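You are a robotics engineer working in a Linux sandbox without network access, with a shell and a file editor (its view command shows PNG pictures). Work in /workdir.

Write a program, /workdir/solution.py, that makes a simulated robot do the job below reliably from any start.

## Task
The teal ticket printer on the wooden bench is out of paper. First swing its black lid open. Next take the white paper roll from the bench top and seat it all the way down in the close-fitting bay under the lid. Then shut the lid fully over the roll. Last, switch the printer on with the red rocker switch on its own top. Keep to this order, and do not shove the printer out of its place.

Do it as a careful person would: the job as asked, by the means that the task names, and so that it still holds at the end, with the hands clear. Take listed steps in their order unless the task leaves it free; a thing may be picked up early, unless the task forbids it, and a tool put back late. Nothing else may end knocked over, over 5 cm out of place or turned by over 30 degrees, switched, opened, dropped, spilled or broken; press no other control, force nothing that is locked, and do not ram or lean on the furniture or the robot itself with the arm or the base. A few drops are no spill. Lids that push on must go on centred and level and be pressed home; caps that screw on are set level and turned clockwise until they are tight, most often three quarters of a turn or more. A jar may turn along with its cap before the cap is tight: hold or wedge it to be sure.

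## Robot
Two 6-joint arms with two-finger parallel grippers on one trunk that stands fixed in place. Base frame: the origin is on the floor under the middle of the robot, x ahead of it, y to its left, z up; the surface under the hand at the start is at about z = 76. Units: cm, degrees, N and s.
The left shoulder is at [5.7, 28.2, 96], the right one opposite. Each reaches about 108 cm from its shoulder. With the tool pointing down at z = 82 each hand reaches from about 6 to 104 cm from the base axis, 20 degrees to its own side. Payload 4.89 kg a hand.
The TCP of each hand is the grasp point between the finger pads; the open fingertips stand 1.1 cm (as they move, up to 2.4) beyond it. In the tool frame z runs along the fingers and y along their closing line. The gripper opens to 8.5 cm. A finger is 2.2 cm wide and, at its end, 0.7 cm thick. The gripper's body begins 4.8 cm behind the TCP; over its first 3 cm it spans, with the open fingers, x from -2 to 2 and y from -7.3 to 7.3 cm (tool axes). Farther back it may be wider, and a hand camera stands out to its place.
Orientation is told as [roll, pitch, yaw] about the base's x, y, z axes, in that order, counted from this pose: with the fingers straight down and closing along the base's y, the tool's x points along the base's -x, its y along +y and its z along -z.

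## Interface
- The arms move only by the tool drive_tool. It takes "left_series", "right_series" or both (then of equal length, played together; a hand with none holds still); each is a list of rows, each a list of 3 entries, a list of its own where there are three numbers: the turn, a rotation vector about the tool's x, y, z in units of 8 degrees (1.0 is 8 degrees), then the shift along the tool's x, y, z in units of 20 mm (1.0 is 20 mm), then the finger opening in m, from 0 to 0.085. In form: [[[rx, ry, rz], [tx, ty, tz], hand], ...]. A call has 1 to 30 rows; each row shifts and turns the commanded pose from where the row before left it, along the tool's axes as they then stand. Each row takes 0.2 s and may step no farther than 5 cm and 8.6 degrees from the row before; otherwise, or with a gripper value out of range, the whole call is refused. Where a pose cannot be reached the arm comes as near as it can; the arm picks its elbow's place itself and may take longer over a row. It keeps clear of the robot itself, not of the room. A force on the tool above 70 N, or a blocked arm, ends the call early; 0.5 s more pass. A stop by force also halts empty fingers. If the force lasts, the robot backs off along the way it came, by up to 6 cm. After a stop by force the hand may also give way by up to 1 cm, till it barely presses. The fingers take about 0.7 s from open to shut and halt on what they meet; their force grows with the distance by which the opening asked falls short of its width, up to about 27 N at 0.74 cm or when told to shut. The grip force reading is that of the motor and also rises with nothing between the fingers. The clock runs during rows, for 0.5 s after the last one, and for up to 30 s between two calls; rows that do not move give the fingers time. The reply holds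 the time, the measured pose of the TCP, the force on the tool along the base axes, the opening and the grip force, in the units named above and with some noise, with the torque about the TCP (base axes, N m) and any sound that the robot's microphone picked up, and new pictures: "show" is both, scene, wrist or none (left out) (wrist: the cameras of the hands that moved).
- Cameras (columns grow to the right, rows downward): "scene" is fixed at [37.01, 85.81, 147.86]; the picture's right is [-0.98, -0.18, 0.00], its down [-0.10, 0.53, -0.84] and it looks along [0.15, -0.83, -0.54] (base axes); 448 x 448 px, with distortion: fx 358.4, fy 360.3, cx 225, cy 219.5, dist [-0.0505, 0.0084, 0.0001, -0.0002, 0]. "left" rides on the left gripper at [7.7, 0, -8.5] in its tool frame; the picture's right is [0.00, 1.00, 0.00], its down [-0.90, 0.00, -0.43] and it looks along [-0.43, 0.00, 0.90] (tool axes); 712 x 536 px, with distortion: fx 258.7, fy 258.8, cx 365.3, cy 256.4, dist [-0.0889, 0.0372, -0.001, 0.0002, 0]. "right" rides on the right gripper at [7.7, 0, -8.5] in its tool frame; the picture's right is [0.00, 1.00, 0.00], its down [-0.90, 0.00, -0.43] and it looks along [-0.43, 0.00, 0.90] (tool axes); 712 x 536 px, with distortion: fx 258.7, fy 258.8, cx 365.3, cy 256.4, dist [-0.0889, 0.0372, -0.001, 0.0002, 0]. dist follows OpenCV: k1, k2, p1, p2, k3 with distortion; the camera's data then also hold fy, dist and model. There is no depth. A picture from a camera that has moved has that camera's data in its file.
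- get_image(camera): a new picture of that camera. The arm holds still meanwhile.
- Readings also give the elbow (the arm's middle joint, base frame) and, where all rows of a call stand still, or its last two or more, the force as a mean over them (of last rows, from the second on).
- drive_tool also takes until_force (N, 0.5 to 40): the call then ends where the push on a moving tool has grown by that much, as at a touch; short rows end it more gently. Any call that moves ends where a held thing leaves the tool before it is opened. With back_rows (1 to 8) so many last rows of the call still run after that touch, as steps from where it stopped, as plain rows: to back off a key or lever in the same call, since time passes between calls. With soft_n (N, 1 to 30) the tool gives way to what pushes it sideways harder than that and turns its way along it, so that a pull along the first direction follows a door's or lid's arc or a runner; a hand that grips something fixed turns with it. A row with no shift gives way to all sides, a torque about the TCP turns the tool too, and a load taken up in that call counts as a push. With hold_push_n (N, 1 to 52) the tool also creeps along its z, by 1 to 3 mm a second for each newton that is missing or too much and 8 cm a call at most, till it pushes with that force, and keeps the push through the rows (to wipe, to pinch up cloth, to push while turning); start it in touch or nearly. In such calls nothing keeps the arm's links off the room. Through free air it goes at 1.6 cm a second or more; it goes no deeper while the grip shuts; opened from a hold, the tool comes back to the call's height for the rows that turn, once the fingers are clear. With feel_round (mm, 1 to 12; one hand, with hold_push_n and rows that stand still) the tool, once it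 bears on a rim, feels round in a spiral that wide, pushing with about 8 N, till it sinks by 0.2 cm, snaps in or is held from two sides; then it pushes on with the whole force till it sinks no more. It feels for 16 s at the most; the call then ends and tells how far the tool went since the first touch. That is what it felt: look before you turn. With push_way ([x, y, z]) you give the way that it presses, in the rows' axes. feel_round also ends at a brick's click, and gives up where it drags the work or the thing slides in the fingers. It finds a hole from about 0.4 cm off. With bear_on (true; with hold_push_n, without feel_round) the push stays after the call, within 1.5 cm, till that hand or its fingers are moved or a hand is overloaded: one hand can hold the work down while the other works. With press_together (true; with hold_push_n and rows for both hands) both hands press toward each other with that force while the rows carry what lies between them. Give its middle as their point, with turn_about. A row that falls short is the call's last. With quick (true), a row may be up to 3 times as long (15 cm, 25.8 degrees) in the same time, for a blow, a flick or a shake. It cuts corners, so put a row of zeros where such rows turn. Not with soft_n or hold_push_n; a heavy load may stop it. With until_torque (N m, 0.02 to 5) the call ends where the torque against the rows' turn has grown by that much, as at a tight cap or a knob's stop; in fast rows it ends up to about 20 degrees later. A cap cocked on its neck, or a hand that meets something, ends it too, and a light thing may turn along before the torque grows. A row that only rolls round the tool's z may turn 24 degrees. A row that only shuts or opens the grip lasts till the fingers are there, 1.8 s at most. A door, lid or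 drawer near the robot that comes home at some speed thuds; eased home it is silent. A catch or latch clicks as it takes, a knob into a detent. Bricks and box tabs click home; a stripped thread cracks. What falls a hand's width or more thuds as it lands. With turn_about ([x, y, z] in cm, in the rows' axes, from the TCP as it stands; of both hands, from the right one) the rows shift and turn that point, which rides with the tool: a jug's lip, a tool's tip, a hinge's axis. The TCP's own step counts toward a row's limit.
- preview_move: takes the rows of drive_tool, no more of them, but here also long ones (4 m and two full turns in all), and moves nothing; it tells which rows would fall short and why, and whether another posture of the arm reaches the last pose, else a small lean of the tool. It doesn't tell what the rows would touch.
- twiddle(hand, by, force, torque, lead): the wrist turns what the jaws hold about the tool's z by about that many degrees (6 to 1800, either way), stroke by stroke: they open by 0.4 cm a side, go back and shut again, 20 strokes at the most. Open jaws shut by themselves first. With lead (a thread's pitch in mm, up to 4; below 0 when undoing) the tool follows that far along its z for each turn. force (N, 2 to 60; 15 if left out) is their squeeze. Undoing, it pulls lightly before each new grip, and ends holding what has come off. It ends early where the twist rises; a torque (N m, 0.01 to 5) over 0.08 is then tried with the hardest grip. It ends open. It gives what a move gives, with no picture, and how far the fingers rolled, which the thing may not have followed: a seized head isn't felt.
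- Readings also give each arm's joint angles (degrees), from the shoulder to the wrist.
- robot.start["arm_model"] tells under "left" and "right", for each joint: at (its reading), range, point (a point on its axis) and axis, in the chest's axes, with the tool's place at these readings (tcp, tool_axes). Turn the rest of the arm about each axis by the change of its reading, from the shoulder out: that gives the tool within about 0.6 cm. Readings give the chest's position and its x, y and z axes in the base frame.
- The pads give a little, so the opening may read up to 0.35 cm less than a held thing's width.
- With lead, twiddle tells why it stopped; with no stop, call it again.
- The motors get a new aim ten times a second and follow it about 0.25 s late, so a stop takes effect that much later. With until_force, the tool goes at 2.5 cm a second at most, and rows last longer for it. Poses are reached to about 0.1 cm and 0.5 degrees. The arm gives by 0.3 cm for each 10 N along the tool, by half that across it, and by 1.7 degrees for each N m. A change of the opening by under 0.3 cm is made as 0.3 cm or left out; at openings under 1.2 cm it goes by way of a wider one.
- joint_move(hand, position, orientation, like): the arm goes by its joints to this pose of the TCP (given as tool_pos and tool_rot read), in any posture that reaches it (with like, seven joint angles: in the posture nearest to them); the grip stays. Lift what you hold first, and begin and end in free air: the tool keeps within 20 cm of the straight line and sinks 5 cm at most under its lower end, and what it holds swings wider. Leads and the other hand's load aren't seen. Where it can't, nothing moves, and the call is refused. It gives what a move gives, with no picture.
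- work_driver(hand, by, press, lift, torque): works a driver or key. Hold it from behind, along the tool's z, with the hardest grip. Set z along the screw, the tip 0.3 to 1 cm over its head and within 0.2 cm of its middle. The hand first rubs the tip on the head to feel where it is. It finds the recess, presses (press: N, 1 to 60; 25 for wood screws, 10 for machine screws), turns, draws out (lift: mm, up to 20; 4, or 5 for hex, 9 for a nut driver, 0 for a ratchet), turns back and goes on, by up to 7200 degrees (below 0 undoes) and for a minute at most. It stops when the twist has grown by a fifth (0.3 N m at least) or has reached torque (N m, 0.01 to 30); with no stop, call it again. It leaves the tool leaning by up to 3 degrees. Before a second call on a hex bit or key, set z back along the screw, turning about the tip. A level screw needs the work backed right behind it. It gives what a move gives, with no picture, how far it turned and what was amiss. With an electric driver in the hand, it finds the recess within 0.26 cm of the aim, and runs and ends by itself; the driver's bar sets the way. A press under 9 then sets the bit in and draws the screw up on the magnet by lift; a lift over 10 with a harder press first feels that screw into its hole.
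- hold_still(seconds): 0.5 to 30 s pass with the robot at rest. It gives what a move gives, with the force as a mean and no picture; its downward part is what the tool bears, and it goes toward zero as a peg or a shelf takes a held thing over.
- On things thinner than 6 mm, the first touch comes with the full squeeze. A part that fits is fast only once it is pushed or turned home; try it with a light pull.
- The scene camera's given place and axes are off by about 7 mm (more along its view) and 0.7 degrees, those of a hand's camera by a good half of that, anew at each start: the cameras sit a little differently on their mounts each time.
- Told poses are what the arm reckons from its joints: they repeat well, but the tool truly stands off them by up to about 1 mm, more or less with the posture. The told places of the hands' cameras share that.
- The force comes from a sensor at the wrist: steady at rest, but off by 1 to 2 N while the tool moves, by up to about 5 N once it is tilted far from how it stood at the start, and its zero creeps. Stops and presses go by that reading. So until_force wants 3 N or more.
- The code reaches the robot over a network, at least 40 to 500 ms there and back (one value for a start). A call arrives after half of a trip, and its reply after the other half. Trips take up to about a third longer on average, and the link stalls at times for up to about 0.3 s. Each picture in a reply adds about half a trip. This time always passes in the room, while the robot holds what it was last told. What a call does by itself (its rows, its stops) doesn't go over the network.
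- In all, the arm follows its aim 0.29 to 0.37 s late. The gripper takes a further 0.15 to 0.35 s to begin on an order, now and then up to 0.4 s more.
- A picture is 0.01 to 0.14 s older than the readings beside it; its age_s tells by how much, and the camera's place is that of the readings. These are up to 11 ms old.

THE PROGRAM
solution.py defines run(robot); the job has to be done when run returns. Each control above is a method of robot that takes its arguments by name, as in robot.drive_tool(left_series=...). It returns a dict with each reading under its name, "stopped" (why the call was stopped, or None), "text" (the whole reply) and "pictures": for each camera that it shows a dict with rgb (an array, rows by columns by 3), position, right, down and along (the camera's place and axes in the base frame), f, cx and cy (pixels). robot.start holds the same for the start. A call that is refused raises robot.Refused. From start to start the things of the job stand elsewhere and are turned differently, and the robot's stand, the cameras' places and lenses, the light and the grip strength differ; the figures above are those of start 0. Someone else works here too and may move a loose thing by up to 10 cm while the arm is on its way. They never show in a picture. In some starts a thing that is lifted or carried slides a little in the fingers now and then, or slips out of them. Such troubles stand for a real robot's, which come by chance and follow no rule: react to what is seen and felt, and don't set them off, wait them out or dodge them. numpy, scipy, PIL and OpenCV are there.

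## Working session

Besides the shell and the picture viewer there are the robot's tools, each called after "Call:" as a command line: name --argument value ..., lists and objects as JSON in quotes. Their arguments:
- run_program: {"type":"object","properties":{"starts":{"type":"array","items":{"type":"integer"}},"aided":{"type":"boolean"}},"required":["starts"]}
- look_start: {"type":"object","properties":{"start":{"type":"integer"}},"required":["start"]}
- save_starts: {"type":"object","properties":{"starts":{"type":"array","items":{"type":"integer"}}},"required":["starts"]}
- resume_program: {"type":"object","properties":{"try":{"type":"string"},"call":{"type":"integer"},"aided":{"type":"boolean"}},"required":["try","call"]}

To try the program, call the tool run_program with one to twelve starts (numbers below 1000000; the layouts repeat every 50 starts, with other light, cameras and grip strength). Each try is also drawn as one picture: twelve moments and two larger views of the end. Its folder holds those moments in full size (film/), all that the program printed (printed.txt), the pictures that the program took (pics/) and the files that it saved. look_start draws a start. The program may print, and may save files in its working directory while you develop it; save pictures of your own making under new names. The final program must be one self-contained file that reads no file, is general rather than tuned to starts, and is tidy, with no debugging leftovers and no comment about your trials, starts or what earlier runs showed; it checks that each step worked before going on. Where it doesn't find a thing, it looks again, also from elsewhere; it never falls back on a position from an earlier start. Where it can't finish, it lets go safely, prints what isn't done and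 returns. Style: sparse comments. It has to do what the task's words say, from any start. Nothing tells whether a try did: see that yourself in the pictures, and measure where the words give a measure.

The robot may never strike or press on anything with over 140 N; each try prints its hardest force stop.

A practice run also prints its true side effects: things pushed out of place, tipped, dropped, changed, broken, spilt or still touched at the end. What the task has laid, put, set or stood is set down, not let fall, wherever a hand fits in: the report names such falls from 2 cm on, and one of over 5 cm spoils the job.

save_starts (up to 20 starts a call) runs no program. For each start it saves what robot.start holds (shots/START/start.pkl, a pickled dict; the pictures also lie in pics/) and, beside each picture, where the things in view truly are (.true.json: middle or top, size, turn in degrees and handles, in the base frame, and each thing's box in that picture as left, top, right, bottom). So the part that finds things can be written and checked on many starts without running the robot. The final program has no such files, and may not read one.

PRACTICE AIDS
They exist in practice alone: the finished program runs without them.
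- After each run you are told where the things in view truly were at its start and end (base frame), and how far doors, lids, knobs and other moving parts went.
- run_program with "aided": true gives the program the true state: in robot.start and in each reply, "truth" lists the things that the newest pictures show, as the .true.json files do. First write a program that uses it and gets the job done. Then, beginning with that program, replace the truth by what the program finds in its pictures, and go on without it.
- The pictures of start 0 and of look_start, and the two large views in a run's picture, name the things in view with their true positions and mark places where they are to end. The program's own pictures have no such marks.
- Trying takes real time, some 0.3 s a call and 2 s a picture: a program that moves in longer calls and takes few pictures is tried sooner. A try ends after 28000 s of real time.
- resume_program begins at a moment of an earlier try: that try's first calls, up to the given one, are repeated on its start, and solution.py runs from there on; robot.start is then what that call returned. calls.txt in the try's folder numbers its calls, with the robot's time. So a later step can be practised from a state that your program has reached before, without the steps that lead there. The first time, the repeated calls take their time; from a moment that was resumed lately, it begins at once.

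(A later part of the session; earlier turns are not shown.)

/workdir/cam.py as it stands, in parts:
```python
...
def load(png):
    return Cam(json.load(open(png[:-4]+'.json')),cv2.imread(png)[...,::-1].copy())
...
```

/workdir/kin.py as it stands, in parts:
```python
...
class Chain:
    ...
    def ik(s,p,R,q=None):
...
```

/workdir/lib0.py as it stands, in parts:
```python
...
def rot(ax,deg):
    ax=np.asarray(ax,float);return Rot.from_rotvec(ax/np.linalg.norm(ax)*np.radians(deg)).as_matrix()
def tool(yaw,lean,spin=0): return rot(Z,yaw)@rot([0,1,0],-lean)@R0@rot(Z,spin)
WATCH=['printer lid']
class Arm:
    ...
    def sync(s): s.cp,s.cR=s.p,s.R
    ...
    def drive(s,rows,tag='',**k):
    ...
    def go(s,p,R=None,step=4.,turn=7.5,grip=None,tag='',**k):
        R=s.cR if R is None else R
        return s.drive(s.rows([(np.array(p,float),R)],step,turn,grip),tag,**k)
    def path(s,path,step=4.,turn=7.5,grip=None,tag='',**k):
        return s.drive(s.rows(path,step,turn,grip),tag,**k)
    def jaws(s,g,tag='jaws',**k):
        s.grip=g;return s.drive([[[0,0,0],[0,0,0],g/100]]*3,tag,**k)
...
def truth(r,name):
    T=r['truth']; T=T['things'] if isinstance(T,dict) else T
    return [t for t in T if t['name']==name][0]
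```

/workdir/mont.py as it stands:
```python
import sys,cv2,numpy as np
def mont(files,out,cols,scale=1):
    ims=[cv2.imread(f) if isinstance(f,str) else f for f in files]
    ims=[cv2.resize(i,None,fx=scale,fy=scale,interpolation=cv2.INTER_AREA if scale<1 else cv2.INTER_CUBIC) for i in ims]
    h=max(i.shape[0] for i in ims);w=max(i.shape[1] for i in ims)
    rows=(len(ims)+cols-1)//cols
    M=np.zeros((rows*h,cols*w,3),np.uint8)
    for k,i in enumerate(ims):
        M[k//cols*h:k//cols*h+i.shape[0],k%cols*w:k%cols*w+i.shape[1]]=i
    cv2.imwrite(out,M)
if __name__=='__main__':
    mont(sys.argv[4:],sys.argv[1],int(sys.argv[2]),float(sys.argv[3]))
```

Call:
run_program --starts '[0]' --aided true

```text
start 0: the program ran to its end; ended at 52 s after 26 calls; force stops 0; side effects: none; picture: runs/008_start0/film.png
truly, at the start (base frame, cm): printer lid middle [88.8, 19.6, 85.4], turned to -0.0 degrees (shut 0.0, open 100.0); ticket roll middle [31.5, 1.1, 79.4], turned 11.0 degrees; printer switch middle [79.0, 21.1, 85.0], turned to 9.0 degrees (shut 9.0, open -9.0); rubber stamp middle [67.0, -19.5, 79.9], turned 0.0 degrees; stock card middle [52.5, -15.0, 76.0], turned -87.0 degrees; ink pad middle [65.0, -8.0, 76.8], turned -90.0 degrees
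truly, at the end (base frame, cm): printer lid middle [95.6, 21.4, 91.5], turned to 96.9 degrees (shut 0.0, open 100.0); ticket roll middle [31.5, 1.1, 79.4], turned 11.0 degrees; printer roll bay top [88.4, 19.5, 77.2], turned -75.0 degrees; printer switch middle [79.1, 21.1, 85.0], turned to 9.0 degrees (shut 9.0, open -9.0); print key middle [80.9, 14.3, 84.9], slid to -0.0 (shut 0.0, open 0.2); ticket printer plug middle [108.8, 18.5, 90.0], turned -90.0 degrees; ticket printer middle [84.7, 18.5, 80.4], turned -75.0 degrees; ticket printer cord middle [102.4, 18.0, 80.9]; turntable switch middle [76.9, -8.0, 78.8], turned to 9.0 degrees (shut 9.0, open -9.0); ink pad middle [65.0, -8.0, 76.8], turned -90.0 degrees; data cable middle [90.4, 37.3, 76.5]; turntable plate middle [90.0, -8.0, 80.0], turned to -0.0 degrees (shut 0.0, open 360.0); rubber stamp middle [67.0, -19.5, 79.9], turned 0.0 degrees; display turntable middle [87.5, -8.0, 77.7], turned -90.0 degrees; price checker plug middle [108.8, 46.0, 90.0], turned -90.0 degrees; stock card middle [52.5, -15.0, 76.0], turned -87.0 degrees
truly, parts that move: printer lid turns from 0 (shut) to 100 (open) degrees: -0 at the start, -0 to 97.5 on the way, 96.9 at the end; printer switch turns from 9 (shut) to -9 (open) degrees: 9 at the start, 9 to 9 on the way, 9 at the end; print key slides from 0 (shut) to 2 (open) mm: -0 at the start, -0 to -0 on the way, -0 at the end; turntable switch turns from 9 (shut) to -9 (open) degrees: 9 at the start, 9 to 9 on the way, 9 at the end; turntable plate turns from 0 (shut) to 360 (open) degrees: -0 at the start, -0 to -0 on the way, -0 at the end; price checker switch turns from 9 (shut) to -9 (open) degrees: 9 at the start, 9 to 9 on the way, 9 at the end
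1.1 [94.8, 21.2, 85.4] None
    radial [ 1.9 -0.1 -3.2]
[phi80] t=31.4 p=[94.19, 21.05, 98.72] r=[-0.2, 30.1, -164.8] F=[-2.9, 0.7, -3.4] M=[0.06, 0.08, 0.05] w=4.0 g=26.3 err=[-0.05 -0.03 -0.08] stop=False
       printer lid [93.9, 21.0, 91.5] 81.5 [94.8, 21.2, 85.4] None
    radial [ 2.9  1.4 -3.2]
[phi90] t=33.1 p=[95.96, 21.54, 98.58] r=[-0.1, 34.0, -164.9] F=[-4.5, -0.9, -2.8] M=[0.18, 0.28, 0.21] w=4.0 g=26.9 err=[-0.12 -0.03 -0.06] stop=False
       printer lid [94.9, 21.2, 91.6] 90.9 [94.8, 21.2, 85.4] None
    radial [ 2.8  0.3 -4.6]
[phi97] t=34.6 p=[97.23, 21.87, 98.4] r=[-0.2, 37.1, -164.9] F=[-4.6, -1.0, -1.5] M=[0.22, 0.31, 0.09] w=4.0 g=26.4 err=[-0.11 -0.04  0.09] stop=False
       printer lid [95.6, 21.4, 91.5] 97.5 [94.8, 21.2, 85.4] None
    radial [ 2.1  0.2 -4.5]
[jaws] t=37.7 p=[97.27, 21.86, 98.33] r=[-0.2, 37.7, -164.9] F=[0.6, -2.2, -0.1] M=[0.24, -0.07, 0.2] w=6.08 g=0.6 err=[-0.07 -0.05  0.02] stop=False
       printer lid [95.6, 21.4, 91.5] 97.3 [94.8, 21.2, 85.4] None
[back] t=38.9 p=[94.43, 21.05, 102.09] r=[-0.7, 37.9, -165.2] F=[0.4, -2.6, -1.4] M=[0.28, -0.09, 0.21] w=6.08 g=0.0 err=[ 0.07 -0.06 -0.16] stop=False
       printer lid [95.6, 21.4, 91.5] 96.9 [94.8, 21.2, 85.4] None
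[] t=39.9 p=[78.46, 16.28, 88.61] r=[0.1, -55.1, 54.6] F=[-0.2, -0.6, -3.7] M=[0.34, -0.34, 0.06] w=0.0 g=21.3 err=[-0.01  0.03 -1.46] stop=False
       printer lid [95.6, 21.4, 91.5] 96.9 [94.8, 21.2, 85.4] None
[] t=41.7 p=[69.01, 2.92, 100.11] r=[0.1, -55.2, 54.5] F=[-0.1, -0.5, -3.8] M=[0.36, -0.35, 0.05] w=0.0 g=22.1 err=[-0.06  0.09 -1.43] stop=False
       printer lid [95.6, 21.4, 91.5] 96.9 [94.8, 21.2, 85.4] None
[] t=45.3 p=[81.35, 17.6, 103.32] r=[19.7, 0.1, -75.0] F=[0.2, -1.0, -0.9] M=[0.12, -0.02, 0.04] w=8.53 g=0.0 err=[ 0.1   0.   -0.08] stop=False
       printer lid [95.6, 21.4, 91.5] 96.9 [94.8, 21.2, 85.4] None
[] t=49.6 p=[87.05, 19.11, 95.4] r=[0.6, -9.9, 14.9] F=[0.0, -1.5, -1.3] M=[0.2, -0.04, 0.01] w=8.53 g=0.0 err=[ 0.01 -0.04 -0.  ] stop=False
       printer lid [95.6, 21.4, 91.5] 96.9 [94.8, 21.2, 85.4] None
[] t=50.8 p=[83.21, 18.12, 93.38] r=[0.2, -19.9, 15.0] F=[0.9, -2.0, -0.5] M=[0.25, 0.08, 0.1] w=8.53 g=0.1 err=[ 0.03  0.01 -0.02] stop=False
       printer lid [95.6, 21.4, 91.5] 96.9 [94.8, 21.2, 85.4] None
[] t=52.2 p=[90.86, 20.13, 101.44] r=[0.2, -15.0, 14.9] F=[-0.5, -1.6, 0.1] M=[0.2, -0.07, 0.05] w=8.53 g=0.1 err=[-0.05 -0.05  0.04] stop=False
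       printer lid [95.6, 21.4, 91.5] 96.9 [94.8, 21.2, 85.4] None
```

```bash
cd /workdir; d=$(ls -d runs/* | tail -1); cat $d/printed.txt; ls $d/pics/*.png
```

```text
[] t=2.9 p=[72.21, 20.37, 105.37] r=[10.0, 0.1, -74.9] F=[-0.4, -1.7, 0.5] M=[0.21, -0.06, 0.03] w=6.04 g=0.0 err=[-0.02  0.01 -0.03] stop=False
       printer lid [88.8, 19.6, 85.4] -0.0 [94.8, 21.2, 85.4] None
[a] t=6.2 p=[82.47, 17.99, 93.73] r=[-0.4, 14.9, -165.2] F=[-0.2, -1.9, -1.0] M=[0.25, -0.08, 0.05] w=6.04 g=0.1 err=[-0.04  0.05 -0.04] stop=False
       printer lid [88.8, 19.6, 85.4] -0.0 [94.8, 21.2, 85.4] None
[b] t=9.0 p=[83.75, 18.28, 88.95] r=[-0.3, 14.9, -165.1] F=[-0.5, -1.6, -0.4] M=[0.19, -0.09, 0.05] w=6.04 g=0.1 err=[-0.01  0.01  0.01] stop=False
       printer lid [88.8, 19.6, 85.4] -0.0 [94.8, 21.2, 85.4] None
[r0] t=11.9 p=[73.77, 9.56, 94.78] r=[0.0, -54.8, 55.3] F=[-0.3, -0.2, -3.3] M=[0.29, -0.33, 0.03] w=0.0 g=22.0 err=[-0.   -0.   -0.03] stop=False
       printer lid [88.8, 19.6, 85.4] -0.0 [94.8, 21.2, 85.4] None
[r1] t=13.8 p=[78.49, 16.27, 88.05] r=[0.1, -54.9, 55.2] F=[-0.5, -0.4, -3.3] M=[0.3, -0.34, 0.02] w=0.0 g=22.1 err=[ 0.02 -0.01 -0.03] stop=False
       printer lid [88.8, 19.6, 85.4] -0.0 [94.8, 21.2, 85.4] None
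[r2] t=15.6 p=[78.47, 16.25, 87.07] r=[0.1, -55.0, 55.2] F=[0.1, -0.2, -2.7] M=[0.3, -0.31, 0.07] w=0.0 g=17.3 err=[0. 0. 0.] stop=True
     ["stopped in row 6 (right hand): the force on the tool changed by as much as was asked; the commanded pose now lies on the row's line, as far along as the tool got"]
       printer lid [88.8, 19.6, 85.4] -0.0 [94.8, 21.2, 85.4] None
[press] t=17.4 p=[78.42, 16.22, 87.03] r=[-0.7, -56.4, 55.8] F=[-0.8, -0.9, 19.8] M=[0.59, -0.46, 0.02] w=0.0 g=17.3 err=[-0.05 -0.03 -0.04] stop=False
       printer lid [88.8, 19.6, 85.4] -0.0 [94.8, 21.2, 85.4] None
[jaws] t=19.1 p=[83.73, 18.2, 89.09] r=[-0.2, 15.1, -165.0] F=[1.9, -1.9, 1.0] M=[0.47, 0.02, 0.26] w=4.0 g=27.0 err=[-0.03 -0.07  0.15] stop=False
       printer lid [88.8, 19.6, 85.4] -0.0 [94.8, 21.2, 85.4] None
[phi8] t=20.6 p=[84.01, 18.3, 90.49] r=[-0.1, 14.9, -165.0] F=[-1.4, -4.4, -1.4] M=[0.55, 0.06, 0.2] w=4.0 g=26.8 err=[-0.1  -0.06 -0.04] stop=False
       printer lid [88.9, 19.6, 86.2] 7.1 [94.8, 21.2, 85.4] None
    radial [-2.3 -3.9 -1.7]
[phi20] t=22.1 p=[84.9, 18.53, 92.75] r=[0.0, 14.6, -165.0] F=[-1.7, -4.5, -1.5] M=[0.05, 0.09, 0.13] w=4.0 g=27.0 err=[-0.13 -0.08 -0.03] stop=False
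       printer lid [89.2, 19.7, 87.5] 19.2 [94.8, 21.2, 85.4] None
    radial [-2.1 -3.9 -2.4]
[phi30] t=23.6 p=[85.99, 18.84, 94.53] r=[0.0, 14.6, -165.0] F=[-4.0, -3.0, 0.4] M=[0.03, 0.14, 0.09] w=4.0 g=26.8 err=[-0.14 -0.06  0.06] stop=False
       printer lid [89.6, 19.8, 88.5] 29.7 [94.8, 21.2, 85.4] None
    radial [-4.2 -1.9 -2. ]
[phi40] t=25.1 p=[87.37, 19.22, 96.06] r=[0.0, 14.6, -164.9] F=[-3.5, -0.8, 1.8] M=[-0.11, 0.24, 0.05] w=4.0 g=26.4 err=[-0.12 -0.05  0.12] stop=False
       printer lid [90.2, 20.0, 89.4] 40.1 [94.8, 21.2, 85.4] None
    radial [-3.9  0.1 -0.9]
[phi50] t=26.6 p=[88.94, 19.63, 97.26] r=[-0.2, 16.5, -164.9] F=[-3.3, -1.6, 1.1] M=[0.07, 0.14, 0.08] w=4.0 g=26.8 err=[-0.08 -0.05  0.11] stop=False
       printer lid [91.0, 20.2, 90.2] 50.5 [94.8, 21.2, 85.4] None
    radial [-3.2 -0.7 -2.1]
[phi60] t=28.2 p=[90.58, 20.09, 98.1] r=[-0.3, 21.2, -164.9] F=[-3.0, -0.9, -0.3] M=[-0.05, 0.07, 0.03] w=4.0 g=26.8 err=[-0.07 -0.03  0.05] stop=False
       printer lid [91.9, 20.4, 90.8] 60.8 [94.8, 21.2, 85.4] None
    radial [-1.3 -0.1 -2.9]
[phi70] t=29.9 p=[92.4, 20.56, 98.59] r=[-0.3, 25.3, -164.9] F=[-2.2, -0.7, -2.9] M=[0.17, 0.14, 0.06] w=4.0 g=26.3 err=[-0.01 -0.03 -0.02] stop=False
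       printer lid [92.9, 20.7, 91.3] 71.1 [94.8, 21.2, 85.4] None
    radial [ 1.9 -0.1 -3.2]
[phi80] t=31.4 p=[94.19, 21.05, 98.72] r=[-0.2, 30.1, -164.8] F=[-2.9, 0.7, -3.4] M=[0.06, 0.08, 0.05] w=4.0 g=26.3 err=[-0.05 -0.03 -0.08] stop=False
       printer lid [93.9, 21.0, 91.5] 81.5 [94.8, 21.2, 85.4] None
    radial [ 2.9  1.4 -3.2]
[phi90] t=33.1 p=[95.96, 21.54, 98.58] r=[-0.1, 34.0, -164.9] F=[-4.5, -0.9, -2.8] M=[0.18, 0.28, 0.21] w=4.0 g=26.9 err=[-0.12 -0.03 -0.06] stop=False
       printer lid [94.9, 21.2, 91.6] 90.9 [94.8, 21.2, 85.4] None
    radial [ 2.8  0.3 -4.6]
[phi97] t=34.6 p=[97.23, 21.87, 98.4] r=[-0.2, 37.1, -164.9] F=[-4.6, -1.0, -1.5] M=[0.22, 0.31, 0.09] w=4.0 g=26.4 err=[-0.11 -0.04  0.09] stop=False
       printer lid [95.6, 21.4, 91.5] 97.5 [94.8, 21.2, 85.4] None
    radial [ 2.1  0.2 -4.5]
[jaws] t=37.7 p=[97.27, 21.86, 98.33] r=[-0.2, 37.7, -164.9] F=[0.6, -2.2, -0.1] M=[0.24, -0.07, 0.2] w=6.08 g=0.6 err=[-0.07 -0.05  0.02] stop=False
       printer lid [95.6, 21.4, 91.5] 97.3 [94.8, 21.2, 85.4] None
[back] t=38.9 p=[94.43, 21.05, 102.09] r=[-0.7, 37.9, -165.2] F=[0.4, -2.6, -1.4] M=[0.28, -0.09, 0.21] w=6.08 g=0.0 err=[ 0.07 -0.06 -0.16] stop=False
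       printer lid [95.6, 21.4, 91.5] 96.9 [94.8, 21.2, 85.4] None
[] t=39.9 p=[78.46, 16.28, 88.61] r=[0.1, -55.1, 54.6] F=[-0.2, -0.6, -3.7] M=[0.34, -0.34, 0.06] w=0.0 g=21.3 err=[-0.01  0.03 -1.46] stop=False
       printer lid [95.6, 21.4, 91.5] 96.9 [94.8, 21.2, 85.4] None
[] t=41.7 p=[69.01, 2.92, 100.11] r=[0.1, -55.2, 54.5] F=[-0.1, -0.5, -3.8] M=[0.36, -0.35, 0.05] w=0.0 g=22.1 err=[-0.06  0.09 -1.43] stop=False
       printer lid [95.6, 21.4, 91.5] 96.9 [94.8, 21.2, 85.4] None
[] t=45.3 p=[81.35, 17.6, 103.32] r=[19.7, 0.1, -75.0] F=[0.2, -1.0, -0.9] M=[0.12, -0.02, 0.04] w=8.53 g=0.0 err=[ 0.1   0.   -0.08] stop=False
       printer lid [95.6, 21.4, 91.5] 96.9 [94.8, 21.2, 85.4] None
[] t=49.6 p=[87.05, 19.11, 95.4] r=[0.6, -9.9, 14.9] F=[0.0, -1.5, -1.3] M=[0.2, -0.04, 0.01] w=8.53 g=0.0 err=[ 0.01 -0.04 -0.  ] stop=False
       printer lid [95.6, 21.4, 91.5] 96.9 [94.8, 21.2, 85.4] None
[] t=50.8 p=[83.21, 18.12, 93.38] r=[0.2, -19.9, 15.0] F=[0.9, -2.0, -0.5] M=[0.25, 0.08, 0.1] w=8.53 g=0.1 err=[ 0.03  0.01 -0.02] stop=False
       printer lid [95.6, 21.4, 91.5] 96.9 [94.8, 21.2, 85.4] None
[] t=52.2 p=[90.86, 20.13, 101.44] r=[0.2, -15.0, 14.9] F=[-0.5, -1.6, 0.1] M=[0.2, -0.07, 0.05] w=8.53 g=0.1 err=[-0.05 -0.05  0.04] stop=False
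       printer lid [95.6, 21.4, 91.5] 96.9 [94.8, 21.2, 85.4] None
runs/008_start0/pics/000_left.png
runs/008_start0/pics/000_right.png
runs/008_start0/pics/000_scene.png
runs/008_start0/pics/002_left.png
runs/008_start0/pics/002_scene.png
runs/008_start0/pics/016_left.png
runs/008_start0/pics/016_scene.png
runs/008_start0/pics/019_left.png
runs/008_start0/pics/019_scene.png
runs/008_start0/pics/021_left.png
runs/008_start0/pics/021_scene.png
runs/008_start0/pics/022_left.png
runs/008_start0/pics/022_scene.png
runs/008_start0/pics/023_left.png
runs/008_start0/pics/023_scene.png
runs/008_start0/pics/024_right.png
runs/008_start0/pics/025_right.png
runs/008_start0/pics/025_scene.png
runs/008_start0/pics/026_left.png
runs/008_start0/pics/026_scene.png
runs/008_start0/pics/027_left.png
runs/008_start0/pics/027_scene.png
runs/008_start0/pics/028_left.png
runs/008_start0/pics/028_scene.png
runs/008_start0/pics/029_left.png
runs/008_start0/pics/029_scene.png
```

```bash
cd /workdir; p=runs/008_start0/pics; python3 mont.py v/a.png 3 0.9 $p/002_left.png $p/016_left.png $p/021_left.png $p/023_left.png $p/025_right.png $p/026_left.png $p/027_left.png $p/028_left.png $p/029_left.png
```

```text
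(no output)
```

View /workdir/v/a.png

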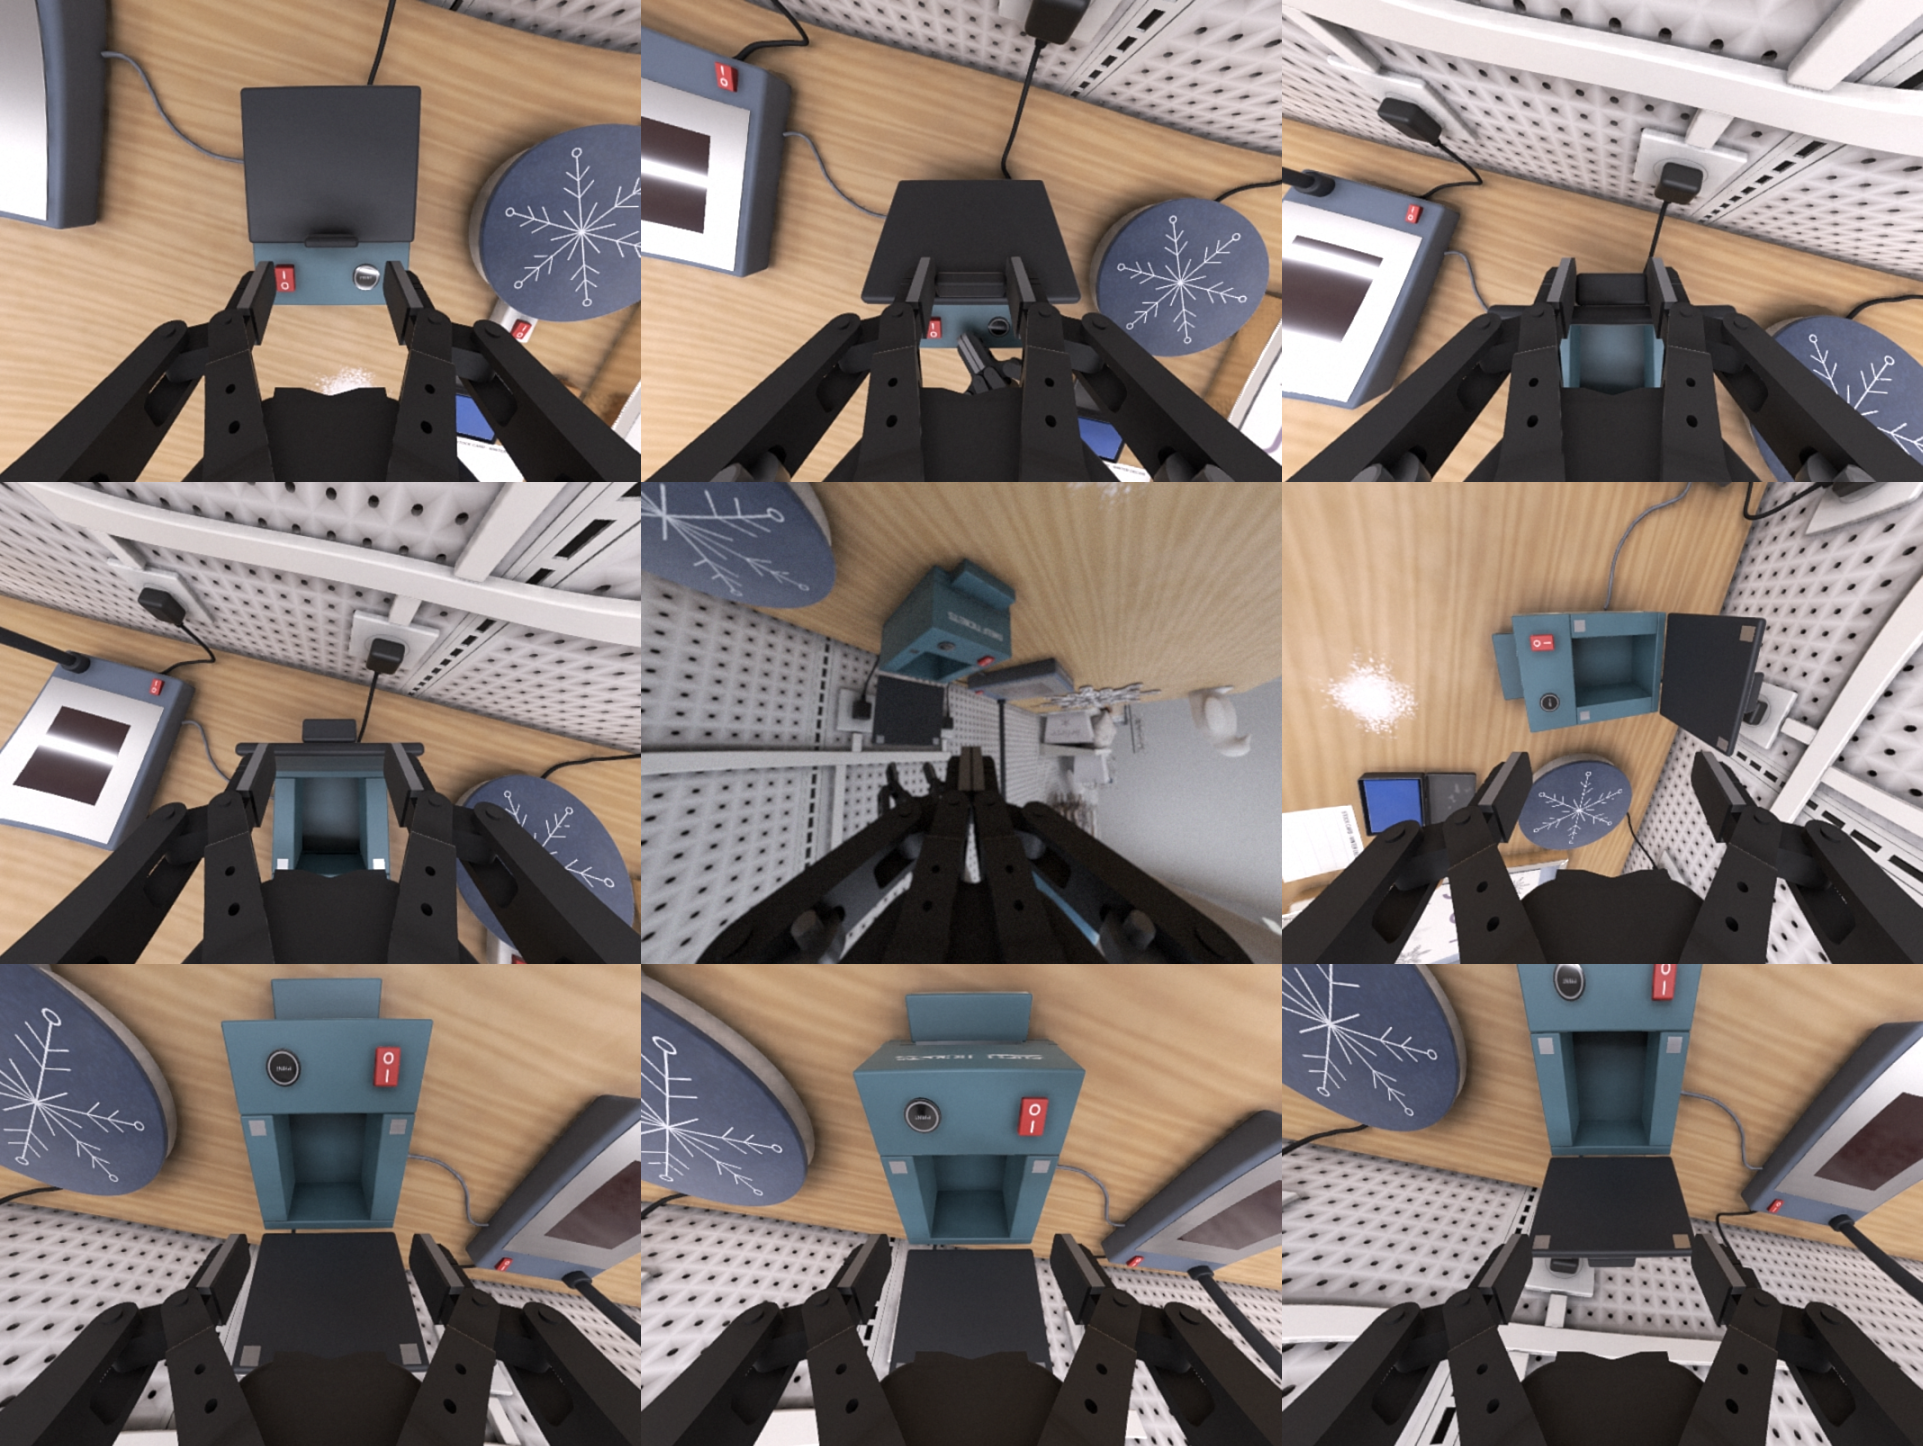

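```bash
cd /workdir; cat > reach.py <<'E'
from kin import *
from lib0 import tool,Z
st=pickle.load(open('shots/0/start.pkl','rb'));CL=Chain(st,'left');CR=Chain(st,'right')
u=rot(Z,15)[:,0];v=np.cross(Z,u)
def s(C,p,R):
    q,e=C.ik(p,R);return f'{q[2]:3.0f}' if e<.05 else '  -'
for piv in [(94.8,21.2,85.4),(99.8,11.2,85.4),(99.8,6.2,85.4)]:
    piv=np.array(piv);P=lambda a,b,c: piv+a*u+b*v+c*Z
    for al in [0,10,20,30]:
        for h in [-1,7]:
            print(piv,'alpha',al,'h',h,[s(CL,P(-6.8,0,h),tool(15-90+al,l)) for l in (0,5,10,15,20,25,30)])
    for phi in [90,97,100]:
        o=[]
        for l in (30,35,40,45,50):
            R=tool(15,l,180);o.append(s(CL,piv+rot(v,phi)@(-11.55*u+1.8*Z)-R@[-.6,0,1.64],R))
        print('  tab',phi,o)
for piv in [(94.8,11.2,85.4),(94.8,26.2,85.4),(99.8,21.2,85.4),(99.8,26.2,85.4)]:
    piv=np.array(piv);P=lambda a,b,c: piv+a*u+b*v+c*Z
    for ry in (20,30,40,50):
        o=[]
        for l in (35,45,50,55,60):
            R=tool(15+ry,l);o.append(s(CR,P(-16,.3,-.6)-R@[1.1,0,2.4],R))
        print('right',piv,ry,o)
for l in (15,20,25):
  print('lean',l)
  for y in range(10,-55,-8):
    o=[]
    for x in range(18,64,6):
        ps=np.degrees(np.arctan2(y-42,x-6))+8
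        o.append(s(CL,np.array([x,y,82.5]),tool(ps,l)))
    print(y,o)
E
python3 reach.py
python3 - <<'E'
from mont import mont
mont([f'/workdir/shots/{s}/pics/000_{c}.png' for s,c in [(13,'right'),(13,'left'),(15,'right'),(23,'right'),(24,'right'),(34,'right'),(3,'right'),(25,'left'),(7,'left')]],'/workdir/v/a.png',3,.9)
E
```

```text
[94.8 21.2 85.4] alpha 0 h -1 [' 46', ' 50', ' 53', ' 56', ' 59', ' 62', ' 64']
[94.8 21.2 85.4] alpha 0 h 7 [' 39', ' 44', ' 48', ' 51', ' 55', ' 58', ' 60']
[94.8 21.2 85.4] alpha 10 h -1 [' 46', ' 51', ' 55', ' 59', ' 63', ' 66', ' 69']
[94.8 21.2 85.4] alpha 10 h 7 [' 39', ' 45', ' 50', ' 54', ' 58', ' 62', ' 65']
[94.8 21.2 85.4] alpha 20 h -1 [' 46', ' 52', ' 57', ' 61', ' 65', ' 69', ' 72']
[94.8 21.2 85.4] alpha 20 h 7 [' 39', ' 46', ' 52', ' 57', ' 61', ' 66', ' 69']
[94.8 21.2 85.4] alpha 30 h -1 [' 46', ' 52', ' 58', ' 63', ' 68', ' 72', ' 75']
[94.8 21.2 85.4] alpha 30 h 7 [' 39', ' 47', ' 53', ' 59', ' 64', ' 68', ' 72']
  tab 90 [' 48', ' 54', ' 58', ' 62', ' 65']
  tab 97 [' 45', ' 50', ' 55', ' 59', ' 62']
  tab 100 [' 43', ' 49', ' 54', ' 57', ' 61']
[99.8 11.2 85.4] alpha 0 h -1 ['  -', '  -', ' 19', ' 27', ' 33', ' 38', ' 43']
[99.8 11.2 85.4] alpha 0 h 7 ['  -', '  -', '  -', ' 17', ' 26', ' 32', ' 38']
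[99.8 11.2 85.4] alpha 10 h -1 ['  -', '  8', ' 23', ' 32', ' 39', ' 44', ' 48']
[99.8 11.2 85.4] alpha 10 h 7 ['  -', '  -', '  8', ' 24', ' 32', ' 39', ' 44']
[99.8 11.2 85.4] alpha 20 h -1 ['  -', ' 12', ' 27', ' 36', ' 42', ' 48', ' 53']
[99.8 11.2 85.4] alpha 20 h 7 ['  -', '  -', ' 15', ' 28', ' 37', ' 44', ' 49']
[99.8 11.2 85.4] alpha 30 h -1 ['  -', ' 14', ' 29', ' 38', ' 45', ' 51', ' 56']
[99.8 11.2 85.4] alpha 30 h 7 ['  -', '  -', ' 19', ' 31', ' 40', ' 47', ' 53']
  tab 90 ['  -', ' 17', ' 27', ' 34', ' 38']
  tab 97 ['  -', '  -', ' 20', ' 28', ' 33']
  tab 100 ['  -', '  -', ' 16', ' 25', ' 31']
[99.8  6.2 85.4] alpha 0 h -1 ['  -', '  -', '  -', ' 15', ' 25', ' 32', ' 37']
[99.8  6.2 85.4] alpha 0 h 7 ['  -', '  -', '  -', '  -', ' 14', ' 24', ' 31']
[99.8  6.2 85.4] alpha 10 h -1 ['  -', '  -', '  -', ' 22', ' 31', ' 38', ' 43']
[99.8  6.2 85.4] alpha 10 h 7 ['  -', '  -', '  -', '  7', ' 23', ' 32', ' 39']
[99.8  6.2 85.4] alpha 20 h -1 ['  -', '  -', ' 12', ' 27', ' 36', ' 42', ' 47']
[99.8  6.2 85.4] alpha 20 h 7 ['  -', '  -', '  -', ' 16', ' 29', ' 37', ' 44']
[99.8  6.2 85.4] alpha 30 h -1 ['  -', '  -', ' 16', ' 30', ' 38', ' 45', ' 50']
[99.8  6.2 85.4] alpha 30 h 7 ['  -', '  -', '  -', ' 21', ' 33', ' 41', ' 47']
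  tab 90 ['  -', '  -', '  9', ' 21', ' 28']
  tab 97 ['  -', '  -', '  -', ' 11', ' 21']
  tab 100 ['  -', '  -', '  -', '  -', ' 17']
right [94.8 11.2 85.4] 20 [' 75', ' 82', ' 84', ' 85', ' 86']
right [94.8 11.2 85.4] 30 [' 75', ' 81', ' 83', ' 85', ' 86']
right [94.8 11.2 85.4] 40 [' 73', ' 80', ' 82', ' 83', ' 84']
right [94.8 11.2 85.4] 50 [' 71', ' 77', ' 79', ' 81', ' 81']
right [94.8 26.2 85.4] 20 [' 50', ' 58', ' 61', ' 63', ' 64']
right [94.8 26.2 85.4] 30 [' 50', ' 59', ' 62', ' 64', ' 65']
right [94.8 26.2 85.4] 40 [' 49', ' 58', ' 61', ' 63', ' 64']
right [94.8 26.2 85.4] 50 [' 47', ' 55', ' 58', ' 60', ' 61']
right [99.8 21.2 85.4] 20 [' 48', ' 56', ' 59', ' 62', ' 63']
right [99.8 21.2 85.4] 30 [' 47', ' 56', ' 59', ' 62', ' 63']
right [99.8 21.2 85.4] 40 [' 46', ' 55', ' 58', ' 60', ' 61']
right [99.8 21.2 85.4] 50 [' 42', ' 52', ' 55', ' 56', ' 57']
right [99.8 26.2 85.4] 20 [' 35', ' 46', ' 50', ' 52', ' 53']
right [99.8 26.2 85.4] 30 [' 35', ' 46', ' 50', ' 52', ' 54']
right [99.8 26.2 85.4] 40 [' 33', ' 45', ' 48', ' 51', ' 52']
right [99.8 26.2 85.4] 50 [' 29', ' 41', ' 45', ' 47', ' 48']
lean 15
10 ['157', '153', '148', '142', '136', '128', '120', '112']
2 ['146', '142', '138', '133', '127', '120', '112', '104']
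-6 ['134', '131', '127', '122', '117', '110', '103', ' 95']
-14 ['121', '118', '115', '110', '105', ' 99', ' 92', ' 83']
-22 ['108', '105', '102', ' 98', ' 92', ' 86', ' 78', ' 70']
-30 [' 93', ' 91', ' 87', ' 83', ' 77', ' 71', ' 62', ' 52']
-38 [' 76', ' 74', ' 70', ' 65', ' 59', ' 51', ' 40', ' 23']
-46 [' 56', ' 53', ' 48', ' 41', ' 32', ' 15', '  -', '  -']
-54 [' 22', ' 13', '  -', '  -', '  -', '  -', '  -', '  -']
lean 20
10 ['161', '157', '152', '146', '139', '132', '124', '115']
2 ['149', '146', '141', '136', '130', '123', '116', '107']
-6 ['137', '134', '130', '125', '120', '113', '106', ' 98']
-14 ['124', '122', '118', '114', '109', '102', ' 95', ' 87']
-22 ['111', '109', '105', '101', ' 96', ' 90', ' 83', ' 74']
-30 [' 97', ' 94', ' 91', ' 87', ' 81', ' 75', ' 67', ' 58']
-38 [' 81', ' 78', ' 75', ' 70', ' 64', ' 57', ' 47', ' 34']
-46 [' 61', ' 58', ' 54', ' 48', ' 40', ' 29', '  -', '  -']
-54 [' 33', ' 28', ' 19', '  -', '  -', '  -', '  -', '  -']
lean 25
10 ['  -', '160', '155', '149', '142', '134', '127', '118']
2 ['152', '149', '144', '139', '133', '126', '119', '111']
-6 ['140', '137', '133', '128', '123', '116', '109', '101']
-14 ['127', '125', '121', '117', '112', '106', ' 99', ' 91']
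-22 ['114', '112', '109', '104', ' 99', ' 93', ' 86', ' 78']
-30 ['100', ' 98', ' 95', ' 90', ' 85', ' 79', ' 72', ' 63']
-38 [' 84', ' 82', ' 79', ' 74', ' 69', ' 62', ' 53', ' 41']
-46 [' 66', ' 63', ' 59', ' 54', ' 47', ' 37', ' 22', '  -']
-54 [' 41', ' 37', ' 30', ' 20', '  -', '  -', '  -', '  -']
```

View /workdir/v/a.png

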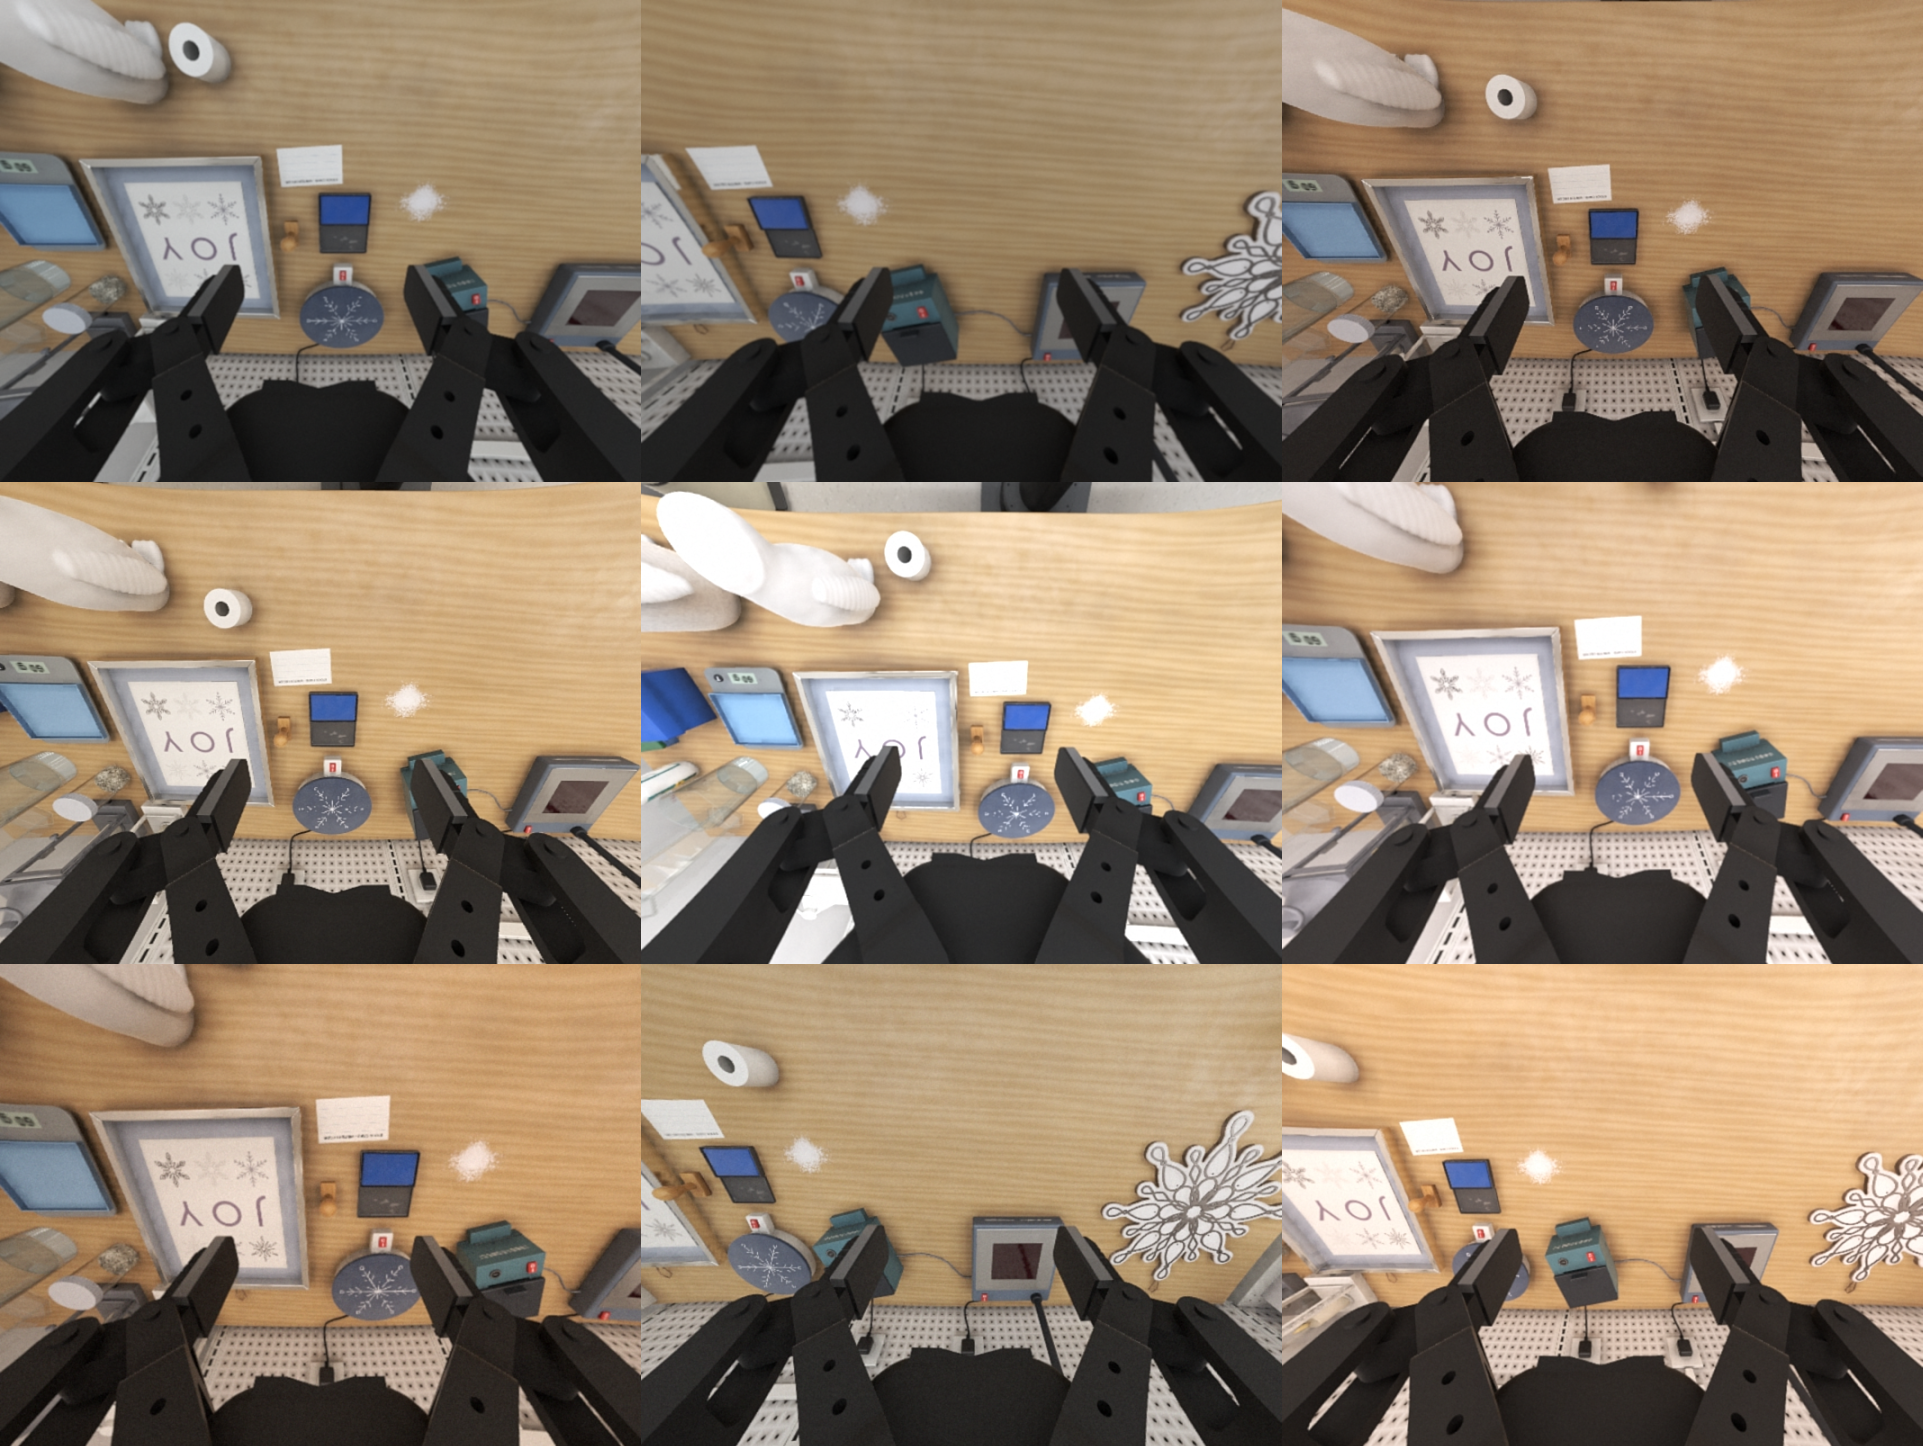

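```bash
cd /workdir; cat > main.py <<'E'
WATCH[:]=[]
def run(robot):
    l=truth(robot.start,'printer lid');piv=np.array(l['pivot'])+[-.03,.02,0];yaw=15;u=rot(Z,yaw)[:,0];v=np.cross(Z,u)
    B=np.array([u,v,Z])
    P=lambda a,b,c: piv+a*u+b*v+c*Z
    def lid(phi,a,b,c): return piv+rot(v,phi)@(a*u+b*v+c*Z)
    L=Arm(robot,'left');Rt=Arm(robot,'right');home=Rt.p,Rt.R
    def T(r,n):
        try: t=truth(r,n);print('      T',n,t['centre'],t.get('now'),t.get('tilt'));return t
        except Exception: print('      T',n,None)
    def pose(phi,lean,back=0):
        R=tool(yaw,lean,180); return lid(phi,-11.55,0,1.8)-R@[-0.6,0,1.64+back],R
    L.go(P(-17,0,11),tool(yaw,10),grip=8.5,show='wrist',tag='A')
    L.go(P(-10,-3,9),tool(yaw-90,15),show='wrist',tag='B')
    L.go(P(-18,0,11),tool(yaw,15,180),show='wrist',tag='C')
    L.go(*pose(0,15,4),grip=6,tag='a')
    L.go(*pose(0,15),step=1,until_force=5,tag='b')
    RR=tool(yaw+40,55)
    tip=lambda h: P(-16,0.3,-.6+h)-RR@[1.1,0,2.4]
    Rt.go(tip(2)-10*RR[:,2],RR,grip=0,tag='r0')
    Rt.go(tip(1),RR,step=2,tag='r1')
    Rt.go(tip(-1),RR,step=.3,until_force=4,tag='r2')
    Rt.drive([[[0,0,0],[0,0,0],0]]*5,tag='press',hold_push_n=25,push_way=[float(x) for x in RR.T@-Z],bear_on=True)
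    L.jaws(0)
    lean=lambda phi: np.interp(phi,[0,40,98],[15,15,45])
    for phi in [2,3,4,5,6,8,10]:
        L.go(*pose(phi,15),step=.4,tag=f'pop{phi}')
    last=10
    for phi in [40,70,98]:
        L.path([pose(a,lean(a)) for a in np.linspace(last,phi,10)[1:]],step=1,turn=4,tag=f'phi{phi}');last=phi
    L.jaws(6)
    L.go(*pose(98,45,5),tag='back',show='wrist');T(L.r,'printer lid')
    Rt.go(Rt.cp+4*Z,RR);Rt.sync()
    Rt.path([(Rt.cp-15*RR[:,2],RR),(home[0]+10*Z,home[1]),(np.array([45,-55,132.]),home[1])],show='wrist',tag='park')
    L.go(P(-9,-3,13),tool(yaw-90,25),show='both',tag='D',grip=8.5);T(L.r,'printer lid')
    c=np.array(truth(robot.start,'ticket roll')['centre'])
    lam=25
    for k,h in enumerate([20,6,6]):
        ps=np.degrees(np.arctan2(c[1]-42,c[0]-6))
        R=tool(ps,lam);g=c+3.4*Z-rot(Z,ps)[:,0]*.45
        L.go(g-h*R[:,2],R,show='both',tag=f'roll{k}');t=T(L.r,'ticket roll')
        if t: c=np.array(t['centre'])
    L.go(g,R,step=1,until_force=5,show='wrist',tag='down');T(L.r,'ticket roll')
    L.jaws(0,show='wrist')
    L.go(g+3*Z,R,step=1,show='wrist',tag='lift');T(L.r,'ticket roll')
    RB=tool(yaw-90,lam);seat=P(-6.6,.45,-1.4)
    f=P(-30,0,0);f[2]=L.cp[2]
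    L.go(f,RB,step=3,show='wrist',tag='front');T(L.r,'ticket roll')
    L.path([(P(-28,0,8),RB),(seat+8.7*Z,RB)],step=2,show='both',tag='over');T(L.r,'ticket roll')
    L.go(seat-1*Z,RB,step=.5,until_force=5,show='both',tag='seat');T(L.r,'ticket roll')
    print('   seat at',(B@(L.p-piv)).round(2))
    L.jaws(6.9,show='wrist');T(L.r,'ticket roll')
    L.go(seat+6*Z,RB,step=.7,until_force=5,tag='up')
    L.go(P(-9,-3,13),RB,show='wrist',tag='E',grip=8.5);T(L.r,'ticket roll');phi0=T(L.r,'printer lid')['now']
    L.path([(P(-10,0,19),tool(yaw,30,135)),pose(phi0,45,5)],grip=6,show='wrist',tag='pre')
    L.go(*pose(phi0,45),step=.5,until_force=4,tag='at')
    L.jaws(0)
    last=phi0
    for phi in [70,40,4]:
        L.path([pose(a,lean(a)) for a in np.linspace(last,phi,10)[1:]],step=1,turn=4,tag=f'phi{phi}');last=phi
    L.jaws(6)
    L.go(P(-18,0,11),tool(yaw,15,180),show='wrist',tag='F');T(L.r,'printer lid')
    R=tool(yaw,15,180);tp=lambda h:P(-9.5,0,h)-R@[-1.1,0,2.4]
    L.go(tp(4),R,grip=0);L.go(tp(2),R)
    L.go(tp(0),R,step=.2,until_force=3,tag='touch');print('   lid at',(B@(L.p+L.R@[-1.1,0,2.4]-piv)).round(2))
    for k in range(6):
        L.go(L.cp-.25*Z,R,tag='push');print('   lid at',(B@(L.p+L.R@[-1.1,0,2.4]-piv)).round(2))
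    L.go(tp(6),R)
    R=tool(yaw,30);tp=lambda h:P(-14.4,4,h)-R@[1.1,0,2.4]
    L.go(P(-14,0,11),tool(yaw-90,20));L.go(tp(5),R,show='wrist',tag='G');T(L.r,'printer lid');T(L.r,'printer switch')
    L.go(tp(1),R)
    L.go(tp(-.5),R,step=.2,until_force=3,tag='touch');print('   sw at',(B@(L.p+L.R@[1.1,0,2.4]-piv)).round(2))
    for k in range(6):
        L.go(L.cp-.15*Z,R,tag='push');print('   sw at',(B@(L.p+L.R@[1.1,0,2.4]-piv)).round(2))
    L.go(tp(5),R,show='wrist',tag='H');T(L.r,'printer switch')
    L.go(P(-17,0,11),tool(yaw,10),grip=8.5,show='both',tag='I')
E
cat lib0.py main.py > solution.py
```

```text
(no output)
```

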